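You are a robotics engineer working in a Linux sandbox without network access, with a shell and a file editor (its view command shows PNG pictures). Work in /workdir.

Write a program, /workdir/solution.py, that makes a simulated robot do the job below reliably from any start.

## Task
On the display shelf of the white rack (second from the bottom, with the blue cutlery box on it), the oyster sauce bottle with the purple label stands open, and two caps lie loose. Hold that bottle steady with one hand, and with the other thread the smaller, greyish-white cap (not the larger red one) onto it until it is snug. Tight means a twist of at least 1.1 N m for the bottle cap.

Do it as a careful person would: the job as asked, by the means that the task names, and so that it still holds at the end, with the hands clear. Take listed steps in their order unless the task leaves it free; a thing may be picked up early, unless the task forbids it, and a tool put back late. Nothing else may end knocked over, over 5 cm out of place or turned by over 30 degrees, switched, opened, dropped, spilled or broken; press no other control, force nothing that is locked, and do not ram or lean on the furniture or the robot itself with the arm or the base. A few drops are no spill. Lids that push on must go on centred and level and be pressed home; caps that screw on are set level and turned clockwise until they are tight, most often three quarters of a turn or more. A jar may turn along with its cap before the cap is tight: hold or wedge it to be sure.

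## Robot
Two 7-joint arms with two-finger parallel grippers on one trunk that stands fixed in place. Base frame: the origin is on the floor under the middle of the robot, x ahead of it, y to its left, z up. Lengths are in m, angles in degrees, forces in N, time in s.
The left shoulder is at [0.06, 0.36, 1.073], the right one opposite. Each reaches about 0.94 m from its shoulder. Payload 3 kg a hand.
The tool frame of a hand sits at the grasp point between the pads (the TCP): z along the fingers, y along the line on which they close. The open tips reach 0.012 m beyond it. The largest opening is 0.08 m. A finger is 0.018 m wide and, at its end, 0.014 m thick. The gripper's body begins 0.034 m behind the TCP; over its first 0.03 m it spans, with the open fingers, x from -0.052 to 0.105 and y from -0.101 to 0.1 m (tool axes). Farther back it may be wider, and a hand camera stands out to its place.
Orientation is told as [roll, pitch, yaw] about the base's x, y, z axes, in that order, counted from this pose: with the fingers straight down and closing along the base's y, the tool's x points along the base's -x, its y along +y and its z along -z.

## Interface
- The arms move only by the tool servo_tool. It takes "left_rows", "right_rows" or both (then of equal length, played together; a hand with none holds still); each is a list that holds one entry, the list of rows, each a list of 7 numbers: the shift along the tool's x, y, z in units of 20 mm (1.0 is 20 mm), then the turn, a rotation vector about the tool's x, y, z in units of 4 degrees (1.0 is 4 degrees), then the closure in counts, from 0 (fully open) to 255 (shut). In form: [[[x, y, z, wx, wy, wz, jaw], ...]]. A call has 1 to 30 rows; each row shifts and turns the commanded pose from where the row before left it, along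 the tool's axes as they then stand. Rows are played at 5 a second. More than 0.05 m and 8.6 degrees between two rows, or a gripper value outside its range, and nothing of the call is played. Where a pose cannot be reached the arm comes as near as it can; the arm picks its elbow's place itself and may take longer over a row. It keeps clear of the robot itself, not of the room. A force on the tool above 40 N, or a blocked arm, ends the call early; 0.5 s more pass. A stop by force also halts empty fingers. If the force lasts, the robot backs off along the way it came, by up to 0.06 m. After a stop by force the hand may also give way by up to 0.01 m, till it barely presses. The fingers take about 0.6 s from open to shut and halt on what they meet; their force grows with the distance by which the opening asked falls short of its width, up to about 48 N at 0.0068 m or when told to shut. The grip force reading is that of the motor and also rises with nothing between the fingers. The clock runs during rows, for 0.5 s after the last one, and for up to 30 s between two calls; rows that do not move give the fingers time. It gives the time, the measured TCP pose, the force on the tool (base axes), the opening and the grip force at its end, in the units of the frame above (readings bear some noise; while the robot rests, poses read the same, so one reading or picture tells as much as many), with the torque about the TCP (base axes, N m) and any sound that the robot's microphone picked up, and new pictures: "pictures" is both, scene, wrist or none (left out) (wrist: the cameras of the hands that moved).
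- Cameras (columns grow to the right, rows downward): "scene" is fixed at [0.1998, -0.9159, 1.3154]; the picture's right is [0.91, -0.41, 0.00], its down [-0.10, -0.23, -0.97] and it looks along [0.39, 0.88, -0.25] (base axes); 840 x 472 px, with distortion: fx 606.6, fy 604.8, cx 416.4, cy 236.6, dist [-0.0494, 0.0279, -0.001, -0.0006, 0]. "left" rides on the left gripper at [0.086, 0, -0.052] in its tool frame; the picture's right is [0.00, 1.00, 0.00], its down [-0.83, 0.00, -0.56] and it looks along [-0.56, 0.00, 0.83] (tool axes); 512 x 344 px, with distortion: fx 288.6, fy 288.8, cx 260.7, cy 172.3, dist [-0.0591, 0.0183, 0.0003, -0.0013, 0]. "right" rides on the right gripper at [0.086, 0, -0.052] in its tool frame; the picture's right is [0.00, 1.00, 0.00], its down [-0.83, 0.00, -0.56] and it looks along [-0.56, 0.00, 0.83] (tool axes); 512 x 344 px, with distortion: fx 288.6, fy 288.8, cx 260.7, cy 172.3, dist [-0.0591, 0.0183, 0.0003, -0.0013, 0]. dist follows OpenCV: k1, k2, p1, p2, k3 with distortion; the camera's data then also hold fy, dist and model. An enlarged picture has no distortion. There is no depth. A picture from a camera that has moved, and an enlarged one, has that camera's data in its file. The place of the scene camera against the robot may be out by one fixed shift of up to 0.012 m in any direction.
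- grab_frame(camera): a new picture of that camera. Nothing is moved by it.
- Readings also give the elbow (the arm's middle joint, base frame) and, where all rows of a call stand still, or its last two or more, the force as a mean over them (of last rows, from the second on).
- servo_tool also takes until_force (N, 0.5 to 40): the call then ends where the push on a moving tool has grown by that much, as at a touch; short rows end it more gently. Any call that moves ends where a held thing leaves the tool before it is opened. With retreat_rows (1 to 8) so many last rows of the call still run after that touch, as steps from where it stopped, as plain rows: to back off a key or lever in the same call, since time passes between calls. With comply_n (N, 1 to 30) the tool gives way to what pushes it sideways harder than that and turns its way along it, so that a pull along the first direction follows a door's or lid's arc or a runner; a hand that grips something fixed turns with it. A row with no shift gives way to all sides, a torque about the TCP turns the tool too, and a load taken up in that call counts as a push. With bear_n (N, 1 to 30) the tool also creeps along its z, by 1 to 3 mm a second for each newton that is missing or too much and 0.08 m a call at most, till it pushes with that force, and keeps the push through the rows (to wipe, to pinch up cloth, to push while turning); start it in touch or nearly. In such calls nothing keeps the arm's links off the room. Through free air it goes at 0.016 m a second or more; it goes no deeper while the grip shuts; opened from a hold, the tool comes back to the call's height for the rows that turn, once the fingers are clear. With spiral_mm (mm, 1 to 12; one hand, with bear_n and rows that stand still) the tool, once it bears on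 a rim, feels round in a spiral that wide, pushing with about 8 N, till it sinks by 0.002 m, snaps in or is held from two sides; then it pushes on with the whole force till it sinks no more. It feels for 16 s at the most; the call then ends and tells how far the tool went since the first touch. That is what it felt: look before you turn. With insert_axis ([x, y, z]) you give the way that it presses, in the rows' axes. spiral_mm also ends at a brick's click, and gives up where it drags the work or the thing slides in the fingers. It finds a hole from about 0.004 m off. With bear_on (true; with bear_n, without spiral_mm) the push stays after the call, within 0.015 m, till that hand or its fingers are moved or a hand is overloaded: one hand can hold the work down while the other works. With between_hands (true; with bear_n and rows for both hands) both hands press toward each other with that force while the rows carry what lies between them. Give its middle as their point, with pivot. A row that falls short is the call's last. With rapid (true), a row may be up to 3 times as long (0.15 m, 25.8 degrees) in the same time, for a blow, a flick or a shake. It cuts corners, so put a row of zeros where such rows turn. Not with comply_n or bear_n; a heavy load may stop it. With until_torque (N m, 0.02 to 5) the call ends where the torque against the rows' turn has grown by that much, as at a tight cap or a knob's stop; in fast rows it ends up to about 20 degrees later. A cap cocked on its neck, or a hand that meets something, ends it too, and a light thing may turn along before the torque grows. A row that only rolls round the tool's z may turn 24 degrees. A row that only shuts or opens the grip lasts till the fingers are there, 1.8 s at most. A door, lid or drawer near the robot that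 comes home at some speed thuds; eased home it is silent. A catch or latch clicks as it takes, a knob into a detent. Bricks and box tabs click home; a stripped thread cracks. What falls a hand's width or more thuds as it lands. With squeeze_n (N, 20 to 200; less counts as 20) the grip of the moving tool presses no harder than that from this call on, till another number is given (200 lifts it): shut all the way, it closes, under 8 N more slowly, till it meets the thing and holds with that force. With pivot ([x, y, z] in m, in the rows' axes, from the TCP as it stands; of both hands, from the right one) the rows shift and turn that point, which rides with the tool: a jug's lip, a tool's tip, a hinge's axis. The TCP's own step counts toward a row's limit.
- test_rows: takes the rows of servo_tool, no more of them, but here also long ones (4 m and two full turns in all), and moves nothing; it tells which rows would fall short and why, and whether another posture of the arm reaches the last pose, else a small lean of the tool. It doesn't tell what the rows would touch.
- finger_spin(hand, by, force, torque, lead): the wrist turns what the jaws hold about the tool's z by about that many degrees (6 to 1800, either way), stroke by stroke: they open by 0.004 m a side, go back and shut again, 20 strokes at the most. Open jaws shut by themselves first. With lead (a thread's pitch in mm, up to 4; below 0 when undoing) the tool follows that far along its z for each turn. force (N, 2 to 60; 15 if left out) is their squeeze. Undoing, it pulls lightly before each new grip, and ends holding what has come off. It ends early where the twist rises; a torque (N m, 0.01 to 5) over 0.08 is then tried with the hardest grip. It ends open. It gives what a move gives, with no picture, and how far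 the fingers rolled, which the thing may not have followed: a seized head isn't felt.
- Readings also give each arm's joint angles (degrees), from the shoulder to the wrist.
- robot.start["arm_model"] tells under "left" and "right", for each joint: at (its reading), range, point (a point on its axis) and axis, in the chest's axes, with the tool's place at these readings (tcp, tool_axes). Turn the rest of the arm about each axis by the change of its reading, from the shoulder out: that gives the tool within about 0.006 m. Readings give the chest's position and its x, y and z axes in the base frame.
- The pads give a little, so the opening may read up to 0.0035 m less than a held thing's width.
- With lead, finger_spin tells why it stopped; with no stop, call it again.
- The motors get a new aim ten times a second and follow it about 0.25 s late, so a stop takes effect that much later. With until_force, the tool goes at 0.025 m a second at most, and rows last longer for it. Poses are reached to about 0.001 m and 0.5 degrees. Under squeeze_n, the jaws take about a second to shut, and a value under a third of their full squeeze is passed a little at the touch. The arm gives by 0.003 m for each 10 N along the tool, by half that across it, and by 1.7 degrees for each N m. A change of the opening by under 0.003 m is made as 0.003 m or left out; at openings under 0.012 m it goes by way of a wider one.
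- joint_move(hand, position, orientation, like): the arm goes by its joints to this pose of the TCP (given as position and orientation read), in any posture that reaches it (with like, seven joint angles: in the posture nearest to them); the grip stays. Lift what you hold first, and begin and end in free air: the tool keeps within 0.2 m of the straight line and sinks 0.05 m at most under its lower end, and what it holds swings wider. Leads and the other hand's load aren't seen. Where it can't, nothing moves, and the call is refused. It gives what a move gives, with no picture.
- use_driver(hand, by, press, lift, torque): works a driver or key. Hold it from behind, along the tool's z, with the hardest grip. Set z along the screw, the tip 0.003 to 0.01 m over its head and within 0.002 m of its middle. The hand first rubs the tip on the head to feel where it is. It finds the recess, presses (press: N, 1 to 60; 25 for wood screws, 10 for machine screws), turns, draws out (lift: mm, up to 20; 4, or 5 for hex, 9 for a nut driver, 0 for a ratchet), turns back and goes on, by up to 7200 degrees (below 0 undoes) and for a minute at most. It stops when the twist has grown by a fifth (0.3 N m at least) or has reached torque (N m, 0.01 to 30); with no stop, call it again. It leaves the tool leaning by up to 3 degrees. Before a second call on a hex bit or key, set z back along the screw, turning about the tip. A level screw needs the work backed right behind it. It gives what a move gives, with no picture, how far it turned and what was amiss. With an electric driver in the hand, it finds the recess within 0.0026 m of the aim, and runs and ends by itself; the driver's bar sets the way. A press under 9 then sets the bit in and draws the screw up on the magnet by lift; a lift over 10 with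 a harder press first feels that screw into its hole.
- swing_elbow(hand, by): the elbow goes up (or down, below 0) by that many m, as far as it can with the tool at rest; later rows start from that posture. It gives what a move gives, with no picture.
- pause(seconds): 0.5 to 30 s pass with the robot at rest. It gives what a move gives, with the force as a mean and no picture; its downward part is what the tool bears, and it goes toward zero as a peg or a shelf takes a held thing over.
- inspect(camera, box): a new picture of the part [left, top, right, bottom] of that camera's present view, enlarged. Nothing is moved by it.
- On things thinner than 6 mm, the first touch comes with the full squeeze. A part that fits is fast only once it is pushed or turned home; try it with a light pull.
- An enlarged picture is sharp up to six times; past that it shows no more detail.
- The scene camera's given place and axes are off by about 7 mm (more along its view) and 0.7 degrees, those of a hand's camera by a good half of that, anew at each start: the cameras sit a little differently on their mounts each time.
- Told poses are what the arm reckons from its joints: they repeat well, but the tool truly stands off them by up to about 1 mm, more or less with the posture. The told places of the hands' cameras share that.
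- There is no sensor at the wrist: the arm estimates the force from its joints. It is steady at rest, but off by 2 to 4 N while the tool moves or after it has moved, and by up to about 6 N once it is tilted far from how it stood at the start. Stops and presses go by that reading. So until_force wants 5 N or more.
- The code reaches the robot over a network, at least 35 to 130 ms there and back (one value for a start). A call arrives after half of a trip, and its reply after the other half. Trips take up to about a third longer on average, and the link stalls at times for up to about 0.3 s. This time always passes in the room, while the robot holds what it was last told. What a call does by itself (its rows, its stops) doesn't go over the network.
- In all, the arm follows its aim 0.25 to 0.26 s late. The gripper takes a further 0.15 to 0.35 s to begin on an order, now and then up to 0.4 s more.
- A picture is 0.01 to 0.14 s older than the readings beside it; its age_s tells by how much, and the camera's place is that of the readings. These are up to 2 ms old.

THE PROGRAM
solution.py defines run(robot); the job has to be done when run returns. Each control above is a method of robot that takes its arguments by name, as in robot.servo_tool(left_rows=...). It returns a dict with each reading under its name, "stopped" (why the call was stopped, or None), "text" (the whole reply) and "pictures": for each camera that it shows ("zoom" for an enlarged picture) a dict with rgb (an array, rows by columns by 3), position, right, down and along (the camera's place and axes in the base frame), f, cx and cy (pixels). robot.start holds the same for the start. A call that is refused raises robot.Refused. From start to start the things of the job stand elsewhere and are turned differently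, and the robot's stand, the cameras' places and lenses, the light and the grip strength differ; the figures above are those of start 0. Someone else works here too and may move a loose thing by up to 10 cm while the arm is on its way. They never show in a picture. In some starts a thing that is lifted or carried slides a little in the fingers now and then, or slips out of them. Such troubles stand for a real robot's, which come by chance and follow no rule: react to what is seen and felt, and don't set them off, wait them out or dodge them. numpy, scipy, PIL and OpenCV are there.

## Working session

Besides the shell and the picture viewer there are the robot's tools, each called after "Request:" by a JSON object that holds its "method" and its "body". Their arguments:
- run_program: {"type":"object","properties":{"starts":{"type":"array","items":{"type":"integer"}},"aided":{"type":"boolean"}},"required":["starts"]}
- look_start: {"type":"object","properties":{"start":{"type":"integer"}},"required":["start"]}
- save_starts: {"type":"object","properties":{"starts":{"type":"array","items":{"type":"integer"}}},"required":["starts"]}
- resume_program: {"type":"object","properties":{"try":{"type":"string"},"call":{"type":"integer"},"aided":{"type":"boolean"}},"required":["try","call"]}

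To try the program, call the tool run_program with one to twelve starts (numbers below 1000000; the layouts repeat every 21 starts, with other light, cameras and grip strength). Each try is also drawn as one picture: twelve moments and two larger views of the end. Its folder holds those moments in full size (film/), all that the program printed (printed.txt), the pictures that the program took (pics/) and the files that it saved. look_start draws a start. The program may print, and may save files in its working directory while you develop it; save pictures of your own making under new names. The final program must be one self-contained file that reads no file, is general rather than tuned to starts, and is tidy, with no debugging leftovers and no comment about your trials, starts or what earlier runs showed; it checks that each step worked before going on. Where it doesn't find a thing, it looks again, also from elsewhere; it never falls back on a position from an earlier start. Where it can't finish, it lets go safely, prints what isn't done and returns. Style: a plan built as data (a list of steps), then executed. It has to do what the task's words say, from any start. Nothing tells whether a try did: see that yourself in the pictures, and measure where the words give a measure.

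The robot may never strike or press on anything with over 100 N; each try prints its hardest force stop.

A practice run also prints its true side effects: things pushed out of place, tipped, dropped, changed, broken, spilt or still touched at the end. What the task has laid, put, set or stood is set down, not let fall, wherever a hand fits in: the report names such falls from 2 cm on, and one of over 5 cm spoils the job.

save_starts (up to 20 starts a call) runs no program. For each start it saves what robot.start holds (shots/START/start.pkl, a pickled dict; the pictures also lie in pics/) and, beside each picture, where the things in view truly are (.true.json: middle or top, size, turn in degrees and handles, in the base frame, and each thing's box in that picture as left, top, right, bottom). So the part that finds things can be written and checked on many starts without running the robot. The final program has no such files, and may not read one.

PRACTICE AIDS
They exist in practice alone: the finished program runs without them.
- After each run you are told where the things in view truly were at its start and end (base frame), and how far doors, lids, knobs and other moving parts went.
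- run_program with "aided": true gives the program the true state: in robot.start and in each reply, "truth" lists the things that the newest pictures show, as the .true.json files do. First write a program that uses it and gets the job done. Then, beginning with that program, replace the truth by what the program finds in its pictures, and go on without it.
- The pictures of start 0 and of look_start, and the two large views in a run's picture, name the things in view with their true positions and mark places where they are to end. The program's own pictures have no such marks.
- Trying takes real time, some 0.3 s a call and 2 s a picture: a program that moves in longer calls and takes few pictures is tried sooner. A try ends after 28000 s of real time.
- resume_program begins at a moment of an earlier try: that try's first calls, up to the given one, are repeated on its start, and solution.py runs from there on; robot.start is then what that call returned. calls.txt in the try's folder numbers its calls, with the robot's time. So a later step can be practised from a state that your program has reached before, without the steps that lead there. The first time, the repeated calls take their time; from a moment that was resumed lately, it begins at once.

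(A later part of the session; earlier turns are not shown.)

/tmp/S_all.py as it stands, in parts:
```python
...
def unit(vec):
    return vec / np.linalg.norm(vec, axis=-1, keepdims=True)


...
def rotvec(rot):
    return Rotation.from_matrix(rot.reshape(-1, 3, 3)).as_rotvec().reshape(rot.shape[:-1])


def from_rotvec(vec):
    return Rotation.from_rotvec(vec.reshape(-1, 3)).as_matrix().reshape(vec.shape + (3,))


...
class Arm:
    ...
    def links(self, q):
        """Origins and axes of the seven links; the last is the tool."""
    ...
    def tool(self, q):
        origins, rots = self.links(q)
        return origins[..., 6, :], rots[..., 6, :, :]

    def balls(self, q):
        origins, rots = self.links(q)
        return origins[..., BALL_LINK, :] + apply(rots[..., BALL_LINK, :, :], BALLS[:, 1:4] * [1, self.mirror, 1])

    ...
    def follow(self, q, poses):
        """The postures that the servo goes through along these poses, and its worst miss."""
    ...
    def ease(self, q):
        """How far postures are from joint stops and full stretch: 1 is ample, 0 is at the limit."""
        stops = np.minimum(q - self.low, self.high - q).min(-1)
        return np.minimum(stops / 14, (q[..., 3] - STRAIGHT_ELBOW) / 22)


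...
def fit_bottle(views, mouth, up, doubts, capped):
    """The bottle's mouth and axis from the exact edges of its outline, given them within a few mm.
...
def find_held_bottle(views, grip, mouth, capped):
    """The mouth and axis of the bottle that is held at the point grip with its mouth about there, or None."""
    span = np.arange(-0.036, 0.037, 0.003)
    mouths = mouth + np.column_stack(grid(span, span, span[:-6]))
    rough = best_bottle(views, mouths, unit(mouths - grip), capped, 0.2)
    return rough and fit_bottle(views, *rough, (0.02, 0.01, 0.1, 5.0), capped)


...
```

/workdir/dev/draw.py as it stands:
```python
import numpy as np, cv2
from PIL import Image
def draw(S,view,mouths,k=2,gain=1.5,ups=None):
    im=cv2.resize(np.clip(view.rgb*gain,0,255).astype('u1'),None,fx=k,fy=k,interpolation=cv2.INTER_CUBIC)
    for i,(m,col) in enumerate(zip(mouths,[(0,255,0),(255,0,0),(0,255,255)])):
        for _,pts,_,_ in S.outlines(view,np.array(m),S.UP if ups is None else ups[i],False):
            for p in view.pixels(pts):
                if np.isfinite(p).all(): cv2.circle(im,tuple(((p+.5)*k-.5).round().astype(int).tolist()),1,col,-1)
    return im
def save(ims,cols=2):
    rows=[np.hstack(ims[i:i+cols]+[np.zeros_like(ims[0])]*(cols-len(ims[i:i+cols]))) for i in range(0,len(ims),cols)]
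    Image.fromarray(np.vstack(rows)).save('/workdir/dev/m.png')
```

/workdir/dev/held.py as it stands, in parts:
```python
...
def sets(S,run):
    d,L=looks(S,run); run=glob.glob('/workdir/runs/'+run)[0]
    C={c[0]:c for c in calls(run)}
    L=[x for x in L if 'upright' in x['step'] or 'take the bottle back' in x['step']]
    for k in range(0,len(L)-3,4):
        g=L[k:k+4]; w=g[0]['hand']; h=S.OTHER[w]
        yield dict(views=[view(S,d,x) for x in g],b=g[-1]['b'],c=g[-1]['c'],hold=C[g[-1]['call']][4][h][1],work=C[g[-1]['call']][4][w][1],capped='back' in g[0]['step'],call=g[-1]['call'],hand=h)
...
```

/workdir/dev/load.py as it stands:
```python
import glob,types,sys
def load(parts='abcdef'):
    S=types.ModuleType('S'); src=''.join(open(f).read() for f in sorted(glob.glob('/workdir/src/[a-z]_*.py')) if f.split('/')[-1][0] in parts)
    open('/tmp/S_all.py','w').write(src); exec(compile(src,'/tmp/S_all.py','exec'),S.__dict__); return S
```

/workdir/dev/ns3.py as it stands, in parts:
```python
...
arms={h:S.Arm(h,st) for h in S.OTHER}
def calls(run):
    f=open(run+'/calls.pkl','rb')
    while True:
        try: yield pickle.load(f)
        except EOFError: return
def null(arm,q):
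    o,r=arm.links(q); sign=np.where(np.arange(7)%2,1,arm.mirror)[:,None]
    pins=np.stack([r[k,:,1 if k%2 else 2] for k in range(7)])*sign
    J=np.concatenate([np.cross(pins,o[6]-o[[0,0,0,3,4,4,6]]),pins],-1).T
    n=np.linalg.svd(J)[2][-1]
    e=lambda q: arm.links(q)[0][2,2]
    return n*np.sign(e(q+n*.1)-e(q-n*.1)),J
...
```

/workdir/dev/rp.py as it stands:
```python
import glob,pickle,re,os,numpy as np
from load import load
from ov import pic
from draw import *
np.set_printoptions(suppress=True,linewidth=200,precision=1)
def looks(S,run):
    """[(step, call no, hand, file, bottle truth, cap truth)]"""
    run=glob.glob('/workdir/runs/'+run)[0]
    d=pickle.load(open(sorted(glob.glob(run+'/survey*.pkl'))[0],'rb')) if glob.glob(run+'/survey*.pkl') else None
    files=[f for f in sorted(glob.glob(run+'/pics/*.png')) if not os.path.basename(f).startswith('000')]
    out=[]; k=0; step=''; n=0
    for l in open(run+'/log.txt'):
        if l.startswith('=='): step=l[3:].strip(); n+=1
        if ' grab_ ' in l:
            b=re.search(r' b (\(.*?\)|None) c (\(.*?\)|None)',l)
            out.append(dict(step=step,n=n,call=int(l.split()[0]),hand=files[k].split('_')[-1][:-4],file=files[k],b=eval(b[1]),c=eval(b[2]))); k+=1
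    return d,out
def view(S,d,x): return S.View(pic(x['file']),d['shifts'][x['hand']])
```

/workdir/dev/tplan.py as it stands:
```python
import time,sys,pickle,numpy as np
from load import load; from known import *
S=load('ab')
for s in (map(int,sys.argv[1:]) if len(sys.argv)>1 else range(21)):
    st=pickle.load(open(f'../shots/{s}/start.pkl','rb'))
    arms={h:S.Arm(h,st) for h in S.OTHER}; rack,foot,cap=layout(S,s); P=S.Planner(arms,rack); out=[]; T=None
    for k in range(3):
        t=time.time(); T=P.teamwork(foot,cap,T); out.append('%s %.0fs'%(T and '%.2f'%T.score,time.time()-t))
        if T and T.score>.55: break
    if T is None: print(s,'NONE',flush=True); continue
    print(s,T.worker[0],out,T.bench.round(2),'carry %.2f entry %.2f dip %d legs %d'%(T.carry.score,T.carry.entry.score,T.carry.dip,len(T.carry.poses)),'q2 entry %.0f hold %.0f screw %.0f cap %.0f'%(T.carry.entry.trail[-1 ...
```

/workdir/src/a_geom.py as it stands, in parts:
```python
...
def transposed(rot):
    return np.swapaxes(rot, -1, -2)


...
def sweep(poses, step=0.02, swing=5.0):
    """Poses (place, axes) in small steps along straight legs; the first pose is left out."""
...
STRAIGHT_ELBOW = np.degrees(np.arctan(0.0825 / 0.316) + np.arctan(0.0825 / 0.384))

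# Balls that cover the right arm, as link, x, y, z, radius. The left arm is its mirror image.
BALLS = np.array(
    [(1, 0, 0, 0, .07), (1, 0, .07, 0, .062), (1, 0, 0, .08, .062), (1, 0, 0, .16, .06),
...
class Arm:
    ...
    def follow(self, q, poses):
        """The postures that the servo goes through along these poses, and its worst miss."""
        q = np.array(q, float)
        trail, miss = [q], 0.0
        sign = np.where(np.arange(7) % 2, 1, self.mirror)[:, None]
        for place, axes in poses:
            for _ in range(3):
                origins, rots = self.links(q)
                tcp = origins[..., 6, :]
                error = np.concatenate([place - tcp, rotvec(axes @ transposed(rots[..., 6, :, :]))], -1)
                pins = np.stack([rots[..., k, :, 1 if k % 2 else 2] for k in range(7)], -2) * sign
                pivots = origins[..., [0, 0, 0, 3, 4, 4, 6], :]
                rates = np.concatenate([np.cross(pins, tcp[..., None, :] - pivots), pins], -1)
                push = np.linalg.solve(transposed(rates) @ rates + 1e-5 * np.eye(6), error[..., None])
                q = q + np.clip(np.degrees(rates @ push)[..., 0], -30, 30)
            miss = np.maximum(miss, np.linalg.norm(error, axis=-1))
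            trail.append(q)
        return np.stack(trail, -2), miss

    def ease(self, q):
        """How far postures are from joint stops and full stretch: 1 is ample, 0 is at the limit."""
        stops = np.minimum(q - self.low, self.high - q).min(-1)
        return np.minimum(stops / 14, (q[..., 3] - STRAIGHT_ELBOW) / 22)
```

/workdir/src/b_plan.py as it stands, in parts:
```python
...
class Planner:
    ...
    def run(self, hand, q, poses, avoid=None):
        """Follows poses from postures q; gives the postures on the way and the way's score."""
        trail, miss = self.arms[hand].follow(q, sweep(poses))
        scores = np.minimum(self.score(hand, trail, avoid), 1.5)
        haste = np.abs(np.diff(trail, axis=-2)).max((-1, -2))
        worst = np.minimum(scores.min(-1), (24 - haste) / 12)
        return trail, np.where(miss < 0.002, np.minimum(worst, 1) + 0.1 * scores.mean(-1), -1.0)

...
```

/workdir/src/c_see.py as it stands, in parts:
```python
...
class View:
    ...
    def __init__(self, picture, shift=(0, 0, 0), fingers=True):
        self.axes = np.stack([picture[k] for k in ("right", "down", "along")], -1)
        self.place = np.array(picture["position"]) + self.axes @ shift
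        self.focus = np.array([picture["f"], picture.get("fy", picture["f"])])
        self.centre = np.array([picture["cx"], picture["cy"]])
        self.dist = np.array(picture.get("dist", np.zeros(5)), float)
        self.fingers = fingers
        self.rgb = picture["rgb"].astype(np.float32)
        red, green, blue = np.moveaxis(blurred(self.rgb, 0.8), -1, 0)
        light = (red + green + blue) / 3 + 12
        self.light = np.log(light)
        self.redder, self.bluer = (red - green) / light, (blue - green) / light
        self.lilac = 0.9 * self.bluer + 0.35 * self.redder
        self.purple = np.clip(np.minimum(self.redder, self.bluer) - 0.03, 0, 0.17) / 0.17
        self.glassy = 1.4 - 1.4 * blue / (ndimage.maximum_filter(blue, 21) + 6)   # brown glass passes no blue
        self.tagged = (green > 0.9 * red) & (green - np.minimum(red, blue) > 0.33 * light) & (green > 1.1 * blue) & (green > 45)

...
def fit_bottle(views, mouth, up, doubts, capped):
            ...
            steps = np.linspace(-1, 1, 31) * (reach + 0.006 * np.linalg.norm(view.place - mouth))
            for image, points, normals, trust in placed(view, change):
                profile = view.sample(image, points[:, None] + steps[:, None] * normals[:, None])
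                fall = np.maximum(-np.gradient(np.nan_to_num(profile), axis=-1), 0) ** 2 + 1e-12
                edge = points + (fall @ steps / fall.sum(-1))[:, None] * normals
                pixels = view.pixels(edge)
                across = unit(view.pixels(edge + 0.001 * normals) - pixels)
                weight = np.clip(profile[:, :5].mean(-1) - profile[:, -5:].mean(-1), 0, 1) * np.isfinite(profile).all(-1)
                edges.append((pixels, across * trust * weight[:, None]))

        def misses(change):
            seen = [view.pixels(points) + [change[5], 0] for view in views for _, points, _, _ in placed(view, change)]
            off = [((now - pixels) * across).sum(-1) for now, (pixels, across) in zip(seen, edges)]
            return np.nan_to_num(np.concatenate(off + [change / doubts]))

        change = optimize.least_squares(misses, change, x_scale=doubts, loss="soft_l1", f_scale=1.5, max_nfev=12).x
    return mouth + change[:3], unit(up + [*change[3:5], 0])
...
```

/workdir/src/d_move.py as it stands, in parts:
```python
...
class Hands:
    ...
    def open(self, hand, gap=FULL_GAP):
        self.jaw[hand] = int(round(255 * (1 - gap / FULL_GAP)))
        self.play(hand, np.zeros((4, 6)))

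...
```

View /workdir/dev/m.png

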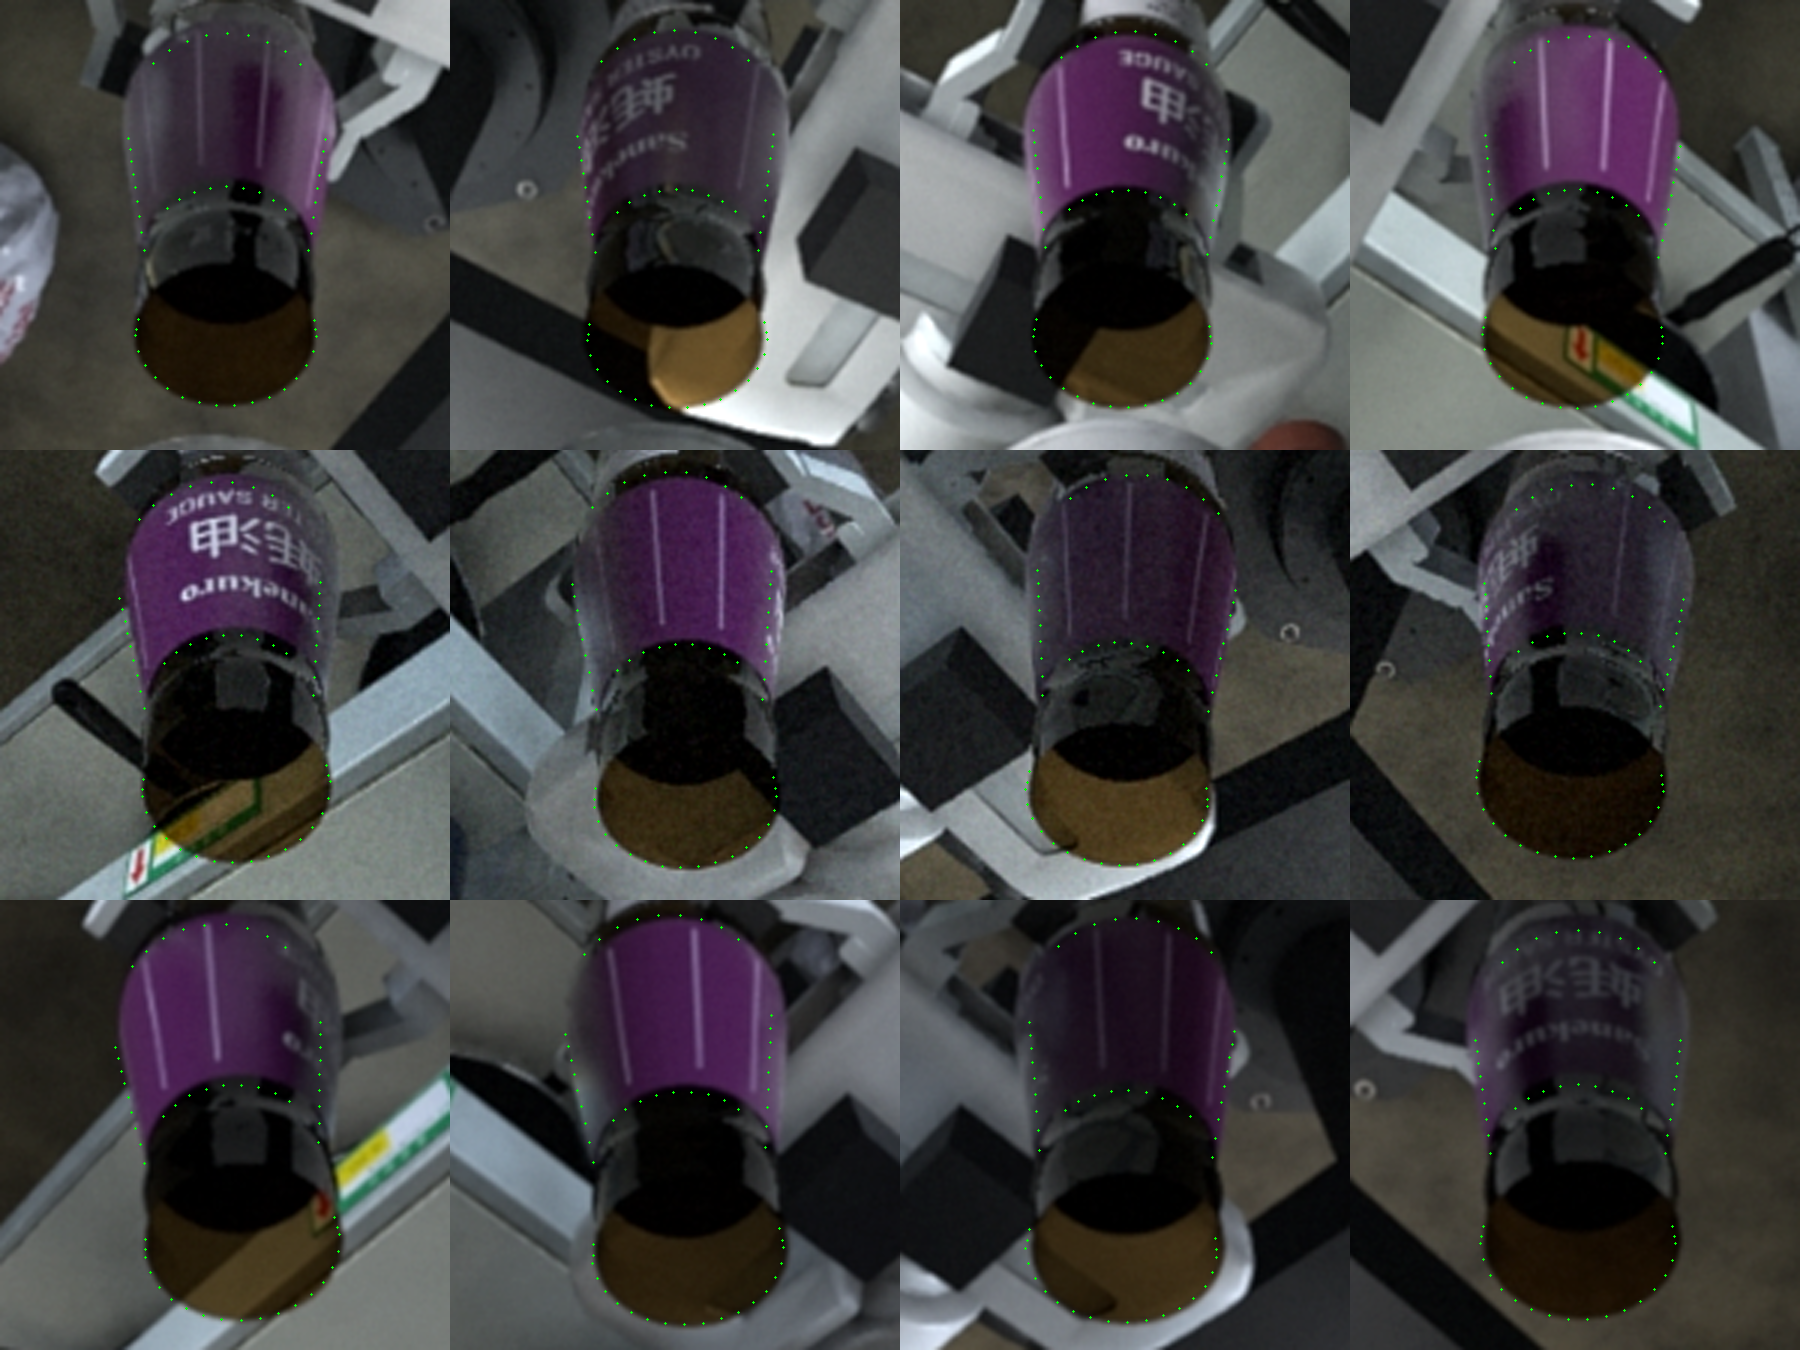

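```bash
cd /workdir/dev && cat > held2.py <<'E'
from held import *
S=load('abc'); orig=S.outlines
def variant(ws):
    def f(view,m,u,capped):
        o=orig(view,m,u,capped); return [(a,b,c,w) for (a,b,c,_),w in zip(o,ws)]
    return f
for run in ['027_start50','027_start58','027_start59','027_start60','027_start61','027_start62']:
    for s in sets(S,run):
        if s['capped']: continue
        place,axes=s['hold']; g=place+.003*axes[:,2]; S.outlines=orig
        m,u=S.find_held_bottle(s['views'],g,g+.121*S.UP,False); out=[]
        for ws in [(0.03,0.1,1),(0.001,0.001,1)]:
            S.outlines=variant(ws); m2,u2=S.fit_bottle(s['views'],m,u,(0.02,0.01,0.01,5.0),False); out.append((m2-m)*1000@np.column_stack([axes[:,2],axes[:,1],S.UP]))
        # leave-one-out spread of rim-only fit
        sp=np.array([S.fit_bottle(s['views'][:k]+s['views'][k+1:],m,u,(0.02,0.01,0.01,5.0),False)[0] for k in range(4)]).std(0)*1000
        A=np.column_stack([axes[:,2],axes[:,1]])
        print(run,s['call'],'rim-full',*out,'loo',sp,'tilt meas',np.degrees(u@A),'grip',np.degrees(S.unit(m2-g)@A),'truth',s['b'] and np.degrees(S.unit(m2-np.array(s['b'][0]))@A),s['b'] and s['b'][2])
E
python3 held2.py
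```

```text
027_start50 228 rim-full [0.1 0.1 0.5] [0.1 0.1 0.5] loo [0.1 0.1 0.2] tilt meas [-0.9 -0.9] grip [-0.9  0.2] truth [0.3 0.2] 0
027_start58 123 rim-full [ 0.  -0.1  0.4] [ 0.  -0.1  0.4] loo [0.1 0.1 0.1] tilt meas [-2.4  0.3] grip [-1.9 -0.9] truth [-0.3 -1.2] 1
027_start58 133 rim-full [ 0.1 -0.1  0.4] [ 0.1 -0.1  0.4] loo [0. 0. 0.] tilt meas [-1.8  0.5] grip [-2.1 -0.8] truth [-0.6 -1. ] 2
027_start59 108 rim-full [0.5 0.3 0.9] [0.5 0.3 0.9] loo [0.3 0.3 0.5] tilt meas [-0.3  0.1] grip [-0.7  0.5] truth [2.3 0.8] 2
027_start59 281 rim-full [0.1 0.1 0.2] [0.1 0.1 0.2] loo [0.1 0.  0.1] tilt meas [-2.8 -0.7] grip [-3.2  0.1] truth [-0.3  0.1] 1
027_start59 291 rim-full [0.5 0.4 1.1] [0.5 0.4 1.1] loo [0.4 0.3 0.8] tilt meas [-2.8 -0. ] grip [-3.   0.4] truth [-0.3  0.1] 2
027_start60 155 rim-full [-0.  -0.4  0.7] [-0.  -0.4  0.7] loo [0.5 0.3 0.7] tilt meas [-1.2  0.6] grip [-0.2 -0. ] truth [-0.3  0.2] 0
027_start61 125 rim-full [-0.  -0.1  0.3] [ 0.  -0.1  0.3] loo [0.1 0.  0.1] tilt meas [-2.3  0.9] grip [-1.1  0.3] truth [-0.2  0.3] 1
027_start61 135 rim-full [-0.1 -0.1  0.6] [-0.1 -0.1  0.6] loo [0.2 0.2 0.2] tilt meas [-1.7  1.2] grip [-1.2  0.2] truth [-0.4  0.6] 2
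027_start62 134 rim-full [-0.2 -0.1  0.5] [-0.2 -0.1  0.5] loo [0.1 0.1 0.1] tilt meas [-0.   1.4] grip [-0.3 -0.1] truth [0.7 0.2] 0
```

```bash
cd /workdir/dev && cat > held3.py <<'E'
from held import *
import types
src=''.join(open(f).read() for f in sorted(glob.glob('/workdir/src/[a-c]_*.py')))
def mod(*reps):
    s=src
    for a,b in reps:
        assert a in s,a; s=s.replace(a,b)
    S=types.ModuleType('S'); exec(s,S.__dict__); return S
W="across * trust * weight[:, None]"
V={'base':mod(),'w3':mod((W,"across * trust * weight[:, None]**3")),
 'sharp':mod((W,"across * trust * (weight*np.clip(1.8-np.sqrt((fall*(steps-(fall@steps/fall.sum(-1))[:,None])**2).sum(-1)/fall.sum(-1))/0.0009,0,1))[:, None]")),
 'low':mod(("- 0.03, 0, 0.17) / 0.17","- 0.01, 0, 0.07) / 0.07")),
 'low,w2':mod(("- 0.03, 0, 0.17) / 0.17","- 0.01, 0, 0.07) / 0.07"),(W,"across * trust * weight[:, None]**2")),
 }
runs=['027_start50','027_start58','027_start59','027_start60','027_start61','027_start62']
for name,S in V.items():
    E=[]
    for run in runs:
        for s in sets(S,run):
            if s['capped'] or not s['b']: continue
            place,axes=s['hold']; g=place+.003*axes[:,2]
            m,u=S.find_held_bottle(s['views'],g,g+.121*S.UP,False)
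            E.append(np.degrees((u-S.unit(m-np.array(s['b'][0])))@np.column_stack([axes[:,2],axes[:,1]])))
    E=np.array(E); print(name,'mean',E.mean(0),'sd',E.std(0),E[:,0])
E
python3 held3.py
```

```text
base mean [-1.7  0.3] sd [0.6 0.8] [-1.1 -2.1 -1.1 -2.3 -2.4 -2.3 -0.9 -2.1 -1.4 -0.8]
w3 mean [-1.7  0.2] sd [0.5 0.8] [-1.1 -2.2 -1.3 -2.1 -2.2 -2.1 -0.9 -2.2 -1.8 -1.1]
sharp mean [-1.8  0.2] sd [0.7 1. ] [-1.1 -2.3 -1.3 -1.9 -2.3 -2.  -0.3 -2.3 -1.8 -2.6]
low mean [-1.8  0.2] sd [0.7 0.6] [-1.1 -2.  -1.5 -2.2 -2.4 -2.4 -1.  -2.6 -2.1 -0.5]
low,w2 mean [-1.9  0.2] sd [0.6 0.6] [-1.2 -2.1 -1.6 -2.1 -2.6 -2.5 -1.  -2.6 -2.1 -1.2]
```

```bash
cd /workdir/dev && python3 - <<'E'
import re
s=open('held3.py').read()
i=s.index("V={"); j=s.index("runs=[")
s=s[:i]+'''C="(0.089, 0.155), (0.026, 0.016)"
V={k:mod((C,k)) for k in ["(0.089, 0.155), (0.0275, 0.016)","(0.089, 0.155), (0.029, 0.016)","(0.086, 0.155), (0.0275, 0.016)","(0.089, 0.155), (0.0275, 0.017)","(0.089, 0.156), (0.0275, 0.0165)"]}
'''+s[j:]
open('held4.py','w').write(s)
E
python3 held4.py
```

```text
(0.089, 0.155), (0.0275, 0.016) mean [-1.1  0.1] sd [0.7 0.7] [-0.4 -1.5 -1.3 -1.5 -1.9 -1.8  0.4 -1.  -0.7 -1.5]
(0.089, 0.155), (0.029, 0.016) mean [-1.4 -0.3] sd [1.  0.5] [-0.7 -1.9 -1.4 -2.4 -2.1 -2.4  1.1 -1.1 -1.1 -2.2]
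(0.086, 0.155), (0.0275, 0.016) mean [-1.3  0.1] sd [0.8 0.6] [-0.5 -2.  -1.5 -1.9 -1.9 -2.   0.6 -1.  -1.2 -1.9]
(0.089, 0.155), (0.0275, 0.017) mean [-1.   0.2] sd [0.7 0.6] [-0.4 -1.3 -1.1 -1.5 -1.9 -1.8  0.4 -0.9 -0.5 -1.3]
(0.089, 0.156), (0.0275, 0.0165) mean [-1.1  0.2] sd [0.7 0.6] [-0.5 -1.5 -1.3 -1.5 -2.  -1.8  0.4 -1.  -0.7 -1.5]
```

```bash
cd /workdir/dev && cat > cmpq.py <<'E'
import sys,pickle,numpy as np,types
from ns3 import calls,S,arms
np.set_printoptions(suppress=True,linewidth=220,precision=0)
run='../runs/'+sys.argv[1]; a0,a1=int(sys.argv[2]),int(sys.argv[3])
for n,c,a,b,af,stp in calls(run):
    if a0<=n<=a1 and c!='grab_frame':
        h=a.get('hand') or ('left' if 'left_rows' in a else 'right'); q=af[h][0]
        print(n,c[:5],h[0],q,'ease %.2f'%arms[h].ease(q),(stp or '')[:50])
if len(sys.argv)>4:
    T=pickle.load(open(run+'/team%s.pkl'%sys.argv[4],'rb'))
    print('entry'); print(T.carry.entry.trail[::-1][::4],T.carry.entry.trail[0]); print('carry',T.carry.trail[0],T.carry.trail[-1],T.carry.score,T.carry.entry.score)
E
python3 cmpq.py 027_start50 54 77 1; python3 cmpq.py 027_start50 380 392 2 | head -30; grep "team" ../runs/027_start50/log.txt
```

```text
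54 joint l [ -20.   48.   59.  135.  -48.    6. -156.] ease 2.75 
55 joint l [ -42.   50.   85.  131.  -77.    2. -164.] ease 2.46 
56 servo l [ -47.   57.   84.  134.  -76.    4. -172.] ease 2.61 
57 servo l [ -52.   62.   82.  137.  -76.    4. -178.] ease 2.20 
58 servo l [ -58.   69.   80.  138.  -74.    8. -189.] ease 1.44 
59 servo l [ -63.   74.   78.  139.  -73.   11. -197.] ease 0.86 
60 servo l [ -54.   74.   77.  129.  -72.   10. -194.] ease 1.06 
61 servo l [ -45.   74.   75.  119.  -71.   10. -192.] ease 1.21 
62 servo l [ -31.   58.   60.  108.  -82.   -4. -163.] ease 2.06 
63 servo l [ -24.   61.   59.   93. -112.    3. -124.] ease 2.55 
65 servo l [ -19.   66.   62.   85. -119.   15. -116.] ease 2.39 
67 servo l [ -22.   64.   62.   86. -124.   19. -106.] ease 2.51 
69 servo l [ -25.   63.   62.   88. -127.   26.  -99.] ease 2.59 
71 servo l [ -27.   62.   62.   87. -128.   32.  -93.] ease 2.54 
73 servo l [ -28.   62.   61.   86. -128.   37.  -91.] ease 2.61 
75 servo l [ -21.   69.   59.   70. -122.   34. -101.] ease 1.96 
77 servo l [ -28.   62.   60.   86. -127.   37.  -90.] ease 2.61 
entry
[[ -42.   51.   85.  131.  -75.    2. -165.]
 [ -49.   58.   83.  136.  -76.    3. -175.]
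 [ -57.   67.   80.  138.  -74.    7. -188.]
 [ -60.   74.   78.  136.  -72.   10. -197.]
 [ -48.   73.   75.  123.  -71.    9. -193.]
 [ -25.   52.   53.  107.  -74.  -10. -164.]
 [  11.   42.   16.   99.  -38.  -20. -164.]
 [  26.   42.   -4.   97.  -18.  -21. -163.]
 [  36.   45.  -19.   97.   -4.  -19. -162.]
 [  43.   51.  -33.   93.    8.  -15. -158.]] [  43.   51.  -33.   93.    8.  -15. -158.]
carry [  29.   69.  -28.   54.    7.    3. -157.] [ -42.   50.   84.  132.  -74.    1. -166.] 0.6599999473590443 0.7118808975387475
380 servo r [  26.   20.  -32.  150.   94.   98. -169.] ease 1.68 
381 servo l [ -19.   46.   59.  126.  -51.  -15. -187.] ease 1.26 
382 servo l [  -6.   36.   42.  124.  -35.  -24. -184.] ease 0.62 
383 servo l [  17.   38.   17.  107.   -5.  -23. -189.] ease 0.74 
384 servo l [  21.   43.    3.   96.    3.  -18. -184.] ease 1.06 
385 servo l [  26.   54.  -15.   77.   12.   -9. -177.] ease 1.72 
386 servo l [  25.   65.  -17.   56.   16.    1. -178.] ease 1.32 
387 servo l [  24.   67.  -17.   54.   15.    0. -177.] ease 1.26 
388 servo l [  24.   67.  -17.   54.   15.    1. -177.] ease 1.26 
389 servo l [  24.   67.  -17.   54.   15.    1. -177.] ease 1.26 
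390 servo l [  24.   67.  -17.   54.   15.    1. -177.] ease 1.26 
391 servo l [  24.   67.  -17.   54.   15.    1. -177.] ease 1.26 
392 servo l [  28.   47.  -13.   94.   12.  -19. -178.] ease 1.03 
entry
[[ -27.   38.   65.  136.  -51.  -19. -185.]
 [ -18.   46.   58.  126.  -50.  -16. -189.]
 [  -9.   38.   46.  124.  -36.  -23. -188.]
 [   2.   37.   34.  117.  -20.  -25. -190.]
 [  16.   39.   19.  106.   -3.  -22. -191.]
 [  18.   39.   12.  105.    4.  -23. -191.]
 [  21.   41.    4.  101.   11.  -22. -191.]
 [  24.   45.   -6.   94.   20.  -19. -190.]] [  26.   47.   -8.   92.   22.  -18. -190.]
carry [  25.   69.  -19.   52.   21.    2. -181.] [ -28.   40.   67.  137.  -46.  -18. -191.] 0.6599999156594745 0.6818939371917662
   team left 0.66 [ 0.45 -0.1   0.92] carry 0.66 dip 30 legs 8 entry 0.71 cap 0.78 q -90
   team left 0.66 [ 0.45 -0.1   0.84] carry 0.66 dip 30 legs 8 entry 0.68 cap 0.78 q -90
```

```bash
cd /workdir/dev && cat > sing.py <<'E'
import sys,glob,pickle,numpy as np
from ns3 import calls,S,arms,null
np.set_printoptions(suppress=True,linewidth=220,precision=0)
def smin(arm,q):
    J=null(arm,q)[1].copy(); J[3:]*=.3; return np.linalg.svd(J)[1][-1]
if __name__=='__main__':
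    T=pickle.load(open('../runs/027_start50/team1.pkl','rb'))
    for q in T.carry.entry.trail[::-1][14:28]: print(q,'%.3f'%smin(arms['left'],q))
    # prediction error of plain min-norm per call against the least singular value and least margin on the way
    rows=[]
    for run in sorted(glob.glob('../runs/027*')):
        for n,c,a,b,af,stp in calls(run):
            if c!='servo_tool' or stp: continue
            h='left' if 'left_rows' in a else 'right'; arm=arms[h]; R=np.array(a[h+'_rows'][0])
            if np.abs(R[:,:5]).sum()<1.5 or set(a)-{h+'_rows'}: continue
            p,r=arm.tool(b[h][0]); P=[]
            for row in R: p=p+r@row[:3]*.02; r=r@S.from_rotvec(np.radians(row[3:6]*4)); P.append((p,r))
            tr,_=arm.follow(b[h][0],P); e=np.linalg.norm(arm.balls(tr[-1])-arm.balls(af[h][0]),axis=-1).max()*1000
            m=np.minimum(tr-arm.low,arm.high-tr).min(0)
            rows.append((e,min(smin(arm,q) for q in tr),m[:6].min(),m[:6].argmin()+1,m[6],np.abs(tr[-1]-af[h][0]).max(),int(run[-2:]),n))
    rows=np.array(rows); np.save('/tmp/rows.npy',rows)
    for lo,hi in [(0,.02),(.02,.04),(.04,.06),(.06,.08),(.08,.1),(.1,1)]:
        k=(rows[:,1]>=lo)&(rows[:,1]<hi)&(rows[:,2]>18)
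        if k.any(): print('smin',lo,hi,k.sum(),'err mean %.1f max %.1f dq max %.0f'%(rows[k,0].mean(),rows[k,0].max(),rows[k,5].max()))
    for j in (2,3,4,5,6):
      for lo,hi in [(0,10),(10,14),(14,18),(18,22)]:
        k=(rows[:,2]>=lo)&(rows[:,2]<hi)&(rows[:,3]==j)
        if k.any(): print('joint',j,'margin',lo,hi,k.sum(),'err mean %.1f max %.1f dq max %.0f'%(rows[k,0].mean(),rows[k,0].max(),rows[k,5].max()))
    k=(rows[:,4]<17)&(rows[:,2]>18); print('q7',k.sum(),rows[k,0])
E
python3 sing.py
```

```text
[ -54.   73.   77.  129.  -72.    9. -194.] 0.064
[ -51.   73.   76.  126.  -72.    9. -193.] 0.064
[ -48.   73.   75.  123.  -71.    9. -193.] 0.064
[ -45.   73.   75.  119.  -71.    9. -192.] 0.065
[ -41.   68.   71.  115.  -74.    4. -183.] 0.052
[ -35.   62.   65.  111.  -77.   -1. -172.] 0.037
[ -25.   52.   53.  107.  -74.  -10. -164.] 0.026
[ -14.   46.   40.  105.  -64.  -16. -162.] 0.032
[  -5.   43.   31.  104.  -54.  -19. -163.] 0.040
[   3.   42.   23.  101.  -46.  -20. -163.] 0.047
[  11.   42.   16.   99.  -38.  -20. -164.] 0.052
[  18.   43.    9.   95.  -31.  -19. -164.] 0.057
[  21.   43.    4.   96.  -27.  -20. -163.] 0.060
[  24.   42.   -0.   97.  -22.  -20. -163.] 0.063
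smin 0 0.02 2 err mean 97.5 max 162.5 dq max 23
smin 0.02 0.04 4 err mean 2.7 max 6.2 dq max 1
smin 0.04 0.06 14 err mean 2.7 max 7.0 dq max 2
smin 0.06 0.08 21 err mean 2.8 max 6.6 dq max 4
smin 0.08 0.1 99 err mean 2.8 max 9.4 dq max 5
smin 0.1 1 99 err mean 2.0 max 4.9 dq max 2
joint 2 margin 0 10 2 err mean 44.6 max 51.5 dq max 10
joint 2 margin 10 14 24 err mean 3.6 max 10.5 dq max 5
joint 2 margin 14 18 20 err mean 3.6 max 11.2 dq max 4
joint 2 margin 18 22 10 err mean 18.1 max 162.5 dq max 23
joint 4 margin 0 10 2 err mean 2.5 max 2.5 dq max 2
joint 4 margin 10 14 17 err mean 3.4 max 5.9 dq max 4
joint 4 margin 14 18 14 err mean 2.6 max 4.8 dq max 4
joint 4 margin 18 22 2 err mean 2.6 max 2.7 dq max 1
joint 5 margin 0 10 15 err mean 7.6 max 28.4 dq max 5
joint 5 margin 10 14 4 err mean 7.8 max 26.1 dq max 14
joint 5 margin 14 18 9 err mean 9.1 max 16.3 dq max 4
joint 5 margin 18 22 28 err mean 2.6 max 9.4 dq max 5
joint 6 margin 0 10 28 err mean 5.6 max 62.2 dq max 11
joint 6 margin 10 14 20 err mean 4.0 max 11.7 dq max 5
joint 6 margin 14 18 23 err mean 4.2 max 12.0 dq max 5
joint 6 margin 18 22 4 err mean 9.9 max 32.6 dq max 7
q7 9 [3. 2. 1. 6. 4. 2. 1. 3. 3.]
```

```bash
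cd /workdir && cp -r src /tmp/src_027 && python3 - <<'E'
p='src/a_geom.py'; s=open(p).read()
s=s.replace('''        """The postures that the servo goes through along these poses, and its worst miss."""
        q = np.array(q, float)
        trail, miss = [q], 0.0
''','''        """The postures that the servo goes through along these poses, and how sure that is (1 is sure).

        Near a singular posture the servo may take either of two branches.
        """
        q = np.array(q, float)
        trail, sure = [q], 9.0
''')
s=s.replace('''                push = np.linalg.solve(transposed(rates) @ rates + 1e-5 * np.eye(6), error[..., None])
                q = q + np.clip(np.degrees(rates @ push)[..., 0], -30, 30)
            miss = np.maximum(miss, np.linalg.norm(error, axis=-1))
            trail.append(q)
        return np.stack(trail, -2), miss
''','''                square = transposed(rates) @ rates + 1e-5 * np.eye(6)
                q = q + np.clip(np.degrees(rates @ np.linalg.solve(square, error[..., None]))[..., 0], -30, 30)
            weakest = np.sqrt(np.linalg.eigvalsh(square * LEVERS * LEVERS[:, None])[..., 0])
            sure = np.minimum(sure, np.where(np.linalg.norm(error, axis=-1) < 0.002, weakest / 0.025 - 1, -1))
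            trail.append(q)
        return np.stack(trail, -2), sure
''')
s=s.replace('''        stops = np.minimum(q - self.low, self.high - q).min(-1)
        return np.minimum(stops / 14, (q[..., 3] - STRAIGHT_ELBOW) / 22)''','''        stops = (np.minimum(q - self.low, self.high - q) - SHUNNED).min(-1)
        return np.minimum(stops / 8, (q[..., 3] - STRAIGHT_ELBOW) / 22)''')
s=s.replace('''
# Balls that cover''','''LEVERS = np.array([1, 1, 1, 0.3, 0.3, 0.3])      # weighs the tool's turns against its shifts
SHUNNED = np.array([14, 14, 14, 8, 15, 13, 4])   # nearer to its stops than this, the servo swings the elbow away

# Balls that cover''')
open(p,'w').write(s)
p='src/b_plan.py'; s=open(p).read()
s=s.replace('''        trail, miss = self.arms[hand].follow(q, sweep(poses))''','''        trail, sure = self.arms[hand].follow(q, sweep(poses))''')
s=s.replace('''        worst = np.minimum(scores.min(-1), (24 - haste) / 12)
        return trail, np.where(miss < 0.002, np.minimum(worst, 1) + 0.1 * scores.mean(-1), -1.0)''','''        worst = np.minimum.reduce([scores.min(-1), (24 - haste) / 12, sure])
        return trail, np.minimum(worst, 1) + 0.1 * scores.mean(-1)''')
open(p,'w').write(s)
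E
cd dev && (OMP_NUM_THREADS=1 python3 tplan.py 9 18 14 15 2 8 > /tmp/p1.txt 2>&1 & OMP_NUM_THREADS=1 python3 tplan.py 10 19 6 12 13 0 > /tmp/p2.txt 2>&1; wait); cat /tmp/p1.txt /tmp/p2.txt
```

```text
9 NONE
18 r ['0.29 5s', '0.29 3s', '0.30 4s'] [0.3  0.2  0.84] carry 0.30 entry 0.35 dip 30 legs 10 q2 entry 42 hold 27 screw 10 cap 10 hold 0.69 screw 0.96 cap 0.78 quarter 90
14 NONE
15 r ['0.24 8s', '0.27 8s', '0.27 4s'] [0.3  0.3  0.84] carry 0.27 entry 0.27 dip 30 legs 8 q2 entry 71 hold -26 screw 29 cap -15 hold 0.66 screw 0.74 cap 0.49 quarter 90
2 r ['None 4s', '0.35 7s', '0.41 2s'] [0.55 0.   0.84] carry 0.55 entry 0.61 dip 40 legs 5 q2 entry -38 hold 25 screw 10 cap -25 hold 1.15 screw 0.97 cap 0.41 quarter 90
8 l ['0.31 9s', '0.31 9s', '0.54 9s'] [ 0.45 -0.1   0.92] carry 0.54 entry 0.56 dip 30 legs 9 q2 entry 45 hold 10 screw 10 cap -1 hold 1.15 screw 0.76 cap 0.78 quarter -90
10 r ['0.20 6s', '0.20 5s', '0.20 3s'] [0.35 0.1  0.92] carry 0.20 entry 0.44 dip 30 legs 8 q2 entry 43 hold 48 screw -5 cap -19 hold 0.46 screw 0.75 cap 0.66 quarter -90
19 r ['0.32 11s', '0.32 6s', '0.32 5s'] [0.4  0.1  0.84] carry 0.32 entry 0.40 dip 0 legs 9 q2 entry 53 hold 34 screw 4 cap -15 hold 1.11 screw 0.30 cap 0.78 quarter 90
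6 r ['0.40 6s', '0.40 5s', '0.40 6s'] [0.3  0.3  0.84] carry 0.40 entry 0.58 dip 30 legs 5 q2 entry 47 hold -26 screw 29 cap -1 hold 0.66 screw 0.96 cap 0.78 quarter 90
12 r ['0.45 11s', '0.45 8s', '0.47 11s'] [0.35 0.1  0.84] carry 0.47 entry 0.48 dip 0 legs 8 q2 entry 64 hold 50 screw -4 cap -12 hold 0.58 screw 0.85 cap 0.78 quarter 90
13 r ['0.68 3s'] [0.55 0.   0.84] carry 0.68 entry 0.68 dip 30 legs 5 q2 entry -79 hold 25 screw 10 cap 37 hold 1.15 screw 0.97 cap 0.69 quarter -90
0 l ['0.69 2s'] [ 0.55 -0.1   0.84] carry 0.90 entry 0.90 dip 20 legs 5 q2 entry 69 hold 21 screw 22 cap 17 hold 1.15 screw 0.98 cap 0.69 quarter 0
```

```bash
cd /workdir/dev && cat > ns8.py <<'E'
from ns3 import *
from sing import smin
D=[]
for run in sorted(glob.glob('../runs/02[78]*')):
    for n,c,a,b,af,stp in calls(run):
        if c!='servo_tool' or stp: continue
        h='left' if 'left_rows' in a else 'right'; arm=arms[h]; R=np.array(a[h+'_rows'][0])
        if np.abs(R[:,:6]).max()<.01 or set(a)-{h+'_rows'}: continue
        q0,q1=b[h][0],af[h][0]; m=np.minimum(np.minimum(q0,q1)-arm.low,arm.high-np.maximum(q0,q1))
        if m.min()<21 and min(smin(arm,q0),smin(arm,q1))>.035:
            p,r=arm.tool(q0); P=[]
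            for row in R:
                for _ in range(2): p=p+r@row[:3]*.01; r=r@S.from_rotvec(np.radians(row[3:6]*2)); P.append((p,r))
            D.append((run[-6:],n,h,P,q0,q1,R))
print(len(D))
def jac(arm,q):
    o,r=arm.links(q); sign=np.where(np.arange(7)%2,1,arm.mirror)[:,None]
    pins=np.stack([r[k,:,1 if k%2 else 2] for k in range(7)])*sign
    return o[6],r[6],np.concatenate([np.cross(pins,o[6]-o[[0,0,0,3,4,4,6]]),pins],-1).T
def sim(arm,q,P,k,m0,mask,its=2,dead=0.):
    q=q.copy()
    for p,r in P:
        for it in range(its):
            p0,r0,J=jac(arm,q); e=np.concatenate([p-p0,S.rotvec(r@r0.T)])
            I=J.T@np.linalg.inv(J@J.T+1e-6*np.eye(6)); g=(q-np.clip(q,arm.low+m0,arm.high-m0))*mask
            q=q+np.degrees(I@e)-(it==0)*k*(g-I@(J@g))
    return q
def err(*a,show=False,**kw):
    e=[]
    for d in D:
        arm=arms[d[2]]; q=sim(arm,d[4],d[3],*a,**kw); e.append(np.linalg.norm(arm.balls(q)-arm.balls(d[5]),axis=-1).max()*1000)
        if show and e[-1]>show: print(d[0],d[1],len(d[6]),d[4].round(),d[5].round(),(d[5]-q).round(),'%.0f'%e[-1])
    e=np.array(e); return 'rms %.2f p90 %.1f max %.0f'%(np.sqrt((e**2).mean()),np.percentile(e,90),e.max())
if __name__=='__main__':
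    M=np.array([1,1,1,1,1,1,0])
    for k in (0,.1,.2,.4,.8,1.5): print(k,err(k,17.2,M),flush=True)
    for m0 in (12,14.3,20): print('m0',m0,err(.4,m0,M),err(1.,m0,M),flush=True)
    for j in (1,3,4,5,6):
        m=M.copy(); m[j]=1-m[j]; print('flip',j+1,err(.4,17.2,m),flush=True)
E
python3 ns8.py
```

```text
266
0 rms 9.17 p90 10.6 max 55
0.1 rms 7.32 p90 9.0 max 39
0.2 rms 6.29 p90 8.6 max 30
0.4 rms 5.48 p90 8.6 max 20
0.8 rms 5.77 p90 9.9 max 25
1.5 rms 7.58 p90 11.8 max 42
m0 12 rms 7.56 p90 10.6 max 42 rms 7.23 p90 10.6 max 37
m0 14.3 rms 6.59 p90 10.6 max 32 rms 6.28 p90 11.6 max 25
m0 20 rms 5.86 p90 9.4 max 19 rms 9.27 p90 15.1 max 42
flip 2 rms 6.76 p90 9.7 max 49
flip 4 rms 5.48 p90 8.6 max 20
flip 5 rms 8.27 p90 9.0 max 55
flip 6 rms 5.40 p90 8.5 max 20
flip 7 rms 5.62 p90 8.7 max 20
```

```bash
cd /workdir/dev && cat > ns9.py <<'E'
from ns8 import *
np.set_printoptions(precision=0,linewidth=200)
print(err(.55,17.2,np.array([1,1,1,1,1,1,0]),show=11))
E
python3 ns9.py | sed 's/\. */ /g; s/  */ /g'
```

```text
266
tart50 186 5 [ -1 34 36 122 -39 -26 -178 ] [ -15 43 52 123 -64 -19 -172 ] [ 2 -1 -3 -2 -5 -1 7 ] 14
tart50 392 10 [ 24 67 -17 54 15 1 -177 ] [ 28 47 -13 94 12 -19 -178 ] [ 0 1 -1 0 -3 -1 3 ] 12
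tart51 52 4 [ 89 72 -84 116 143 98 73 ] [ 89 70 -81 116 147 81 76 ] [-1 -3 1 -0 -1 -1 -2 ] 14
tart51 53 4 [ 89 70 -81 116 147 81 76 ] [ 87 72 -80 112 152 63 82 ] [ 0 2 -1 -0 1 1 1 ] 12
tart51 54 3 [ 87 72 -80 112 152 63 82 ] [ 90 73 -80 115 155 50 86 ] [ 1 3 -2 0 0 1 3 ] 18
tart51 68 3 [ 58 78 -79 111 158 38 92 ] [ 49 77 -76 98 156 33 92 ] [-1 -3 2 -1 -0 -1 -3 ] 18
tart51 71 5 [ 47 77 -75 95 155 32 93 ] [ 39 76 -72 84 151 27 93 ] [-1 -2 2 -0 -0 -0 -3 ] 13
tart56 99 7 [ 85 46 -38 102 18 -16 -163 ] [ 83 39 -24 109 13 -22 -171 ] [-2 -1 4 -1 5 0 -6 ] 13
tart57 169 7 [ 63 43 -22 101 17 -20 -175 ] [ 78 60 -54 93 44 -3 -168 ] [ 1 1 -1 -1 6 2 -4 ] 12
tart58 78 8 [ -38 78 76 106 -141 8 -119 ] [ -60 79 78 133 -146 6 -122 ] [-0 2 -0 1 2 1 -4 ] 13
tart61 57 3 [ -57 71 84 140 -153 4 -108 ] [ -63 71 79 139 -143 -3 -123 ] [-0 1 -1 1 6 -0 -8 ] 13
tart61 68 3 [ -55 86 82 107 -149 23 -115 ] [ -49 83 80 102 -154 32 -101 ] [ 1 -3 -1 -0 -0 -1 3 ] 15
tart61 70 3 [ -49 83 80 102 -154 32 -101 ] [ -41 79 77 94 -155 41 -92 ] [ 1 -3 -2 -0 1 -1 3 ] 16
tart61 81 8 [ -50 70 75 105 -157 17 -90 ] [ -60 69 72 118 -142 -10 -121 ] [-0 0 -1 1 7 0 -7 ] 16
tart61 83 9 [ -66 66 72 129 -144 -17 -122 ] [ -59 76 82 143 -142 8 -124 ] [-0 2 -0 1 3 2 -4 ] 12
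tart61 280 6 [ -55 86 82 108 -148 24 -115 ] [ -33 81 77 84 -150 33 -100 ] [ 1 -3 -2 -0 1 -1 3 ] 15
tart61 281 3 [ -33 81 77 84 -150 33 -100 ] [ -31 78 74 77 -148 33 -97 ] [ 1 -2 -2 -1 1 -2 2 ] 12
tart61 282 3 [ -31 78 74 77 -148 33 -97 ] [ -20 81 70 58 -140 26 -104 ] [ 1 -2 -4 -0 2 -1 2 ] 11
tart20 60 10 [ 19 79 -80 111 151 38 93 ] [ 10 77 -76 99 148 33 94 ] [-1 -3 2 -0 -0 -1 -3 ] 15
tart20 68 10 [ 20 82 -81 112 152 39 96 ] [ 19 78 -79 111 151 38 92 ] [-1 -3 1 -0 -0 -1 -3 ] 14
rms 5 42 p90 8 5 max 18
```

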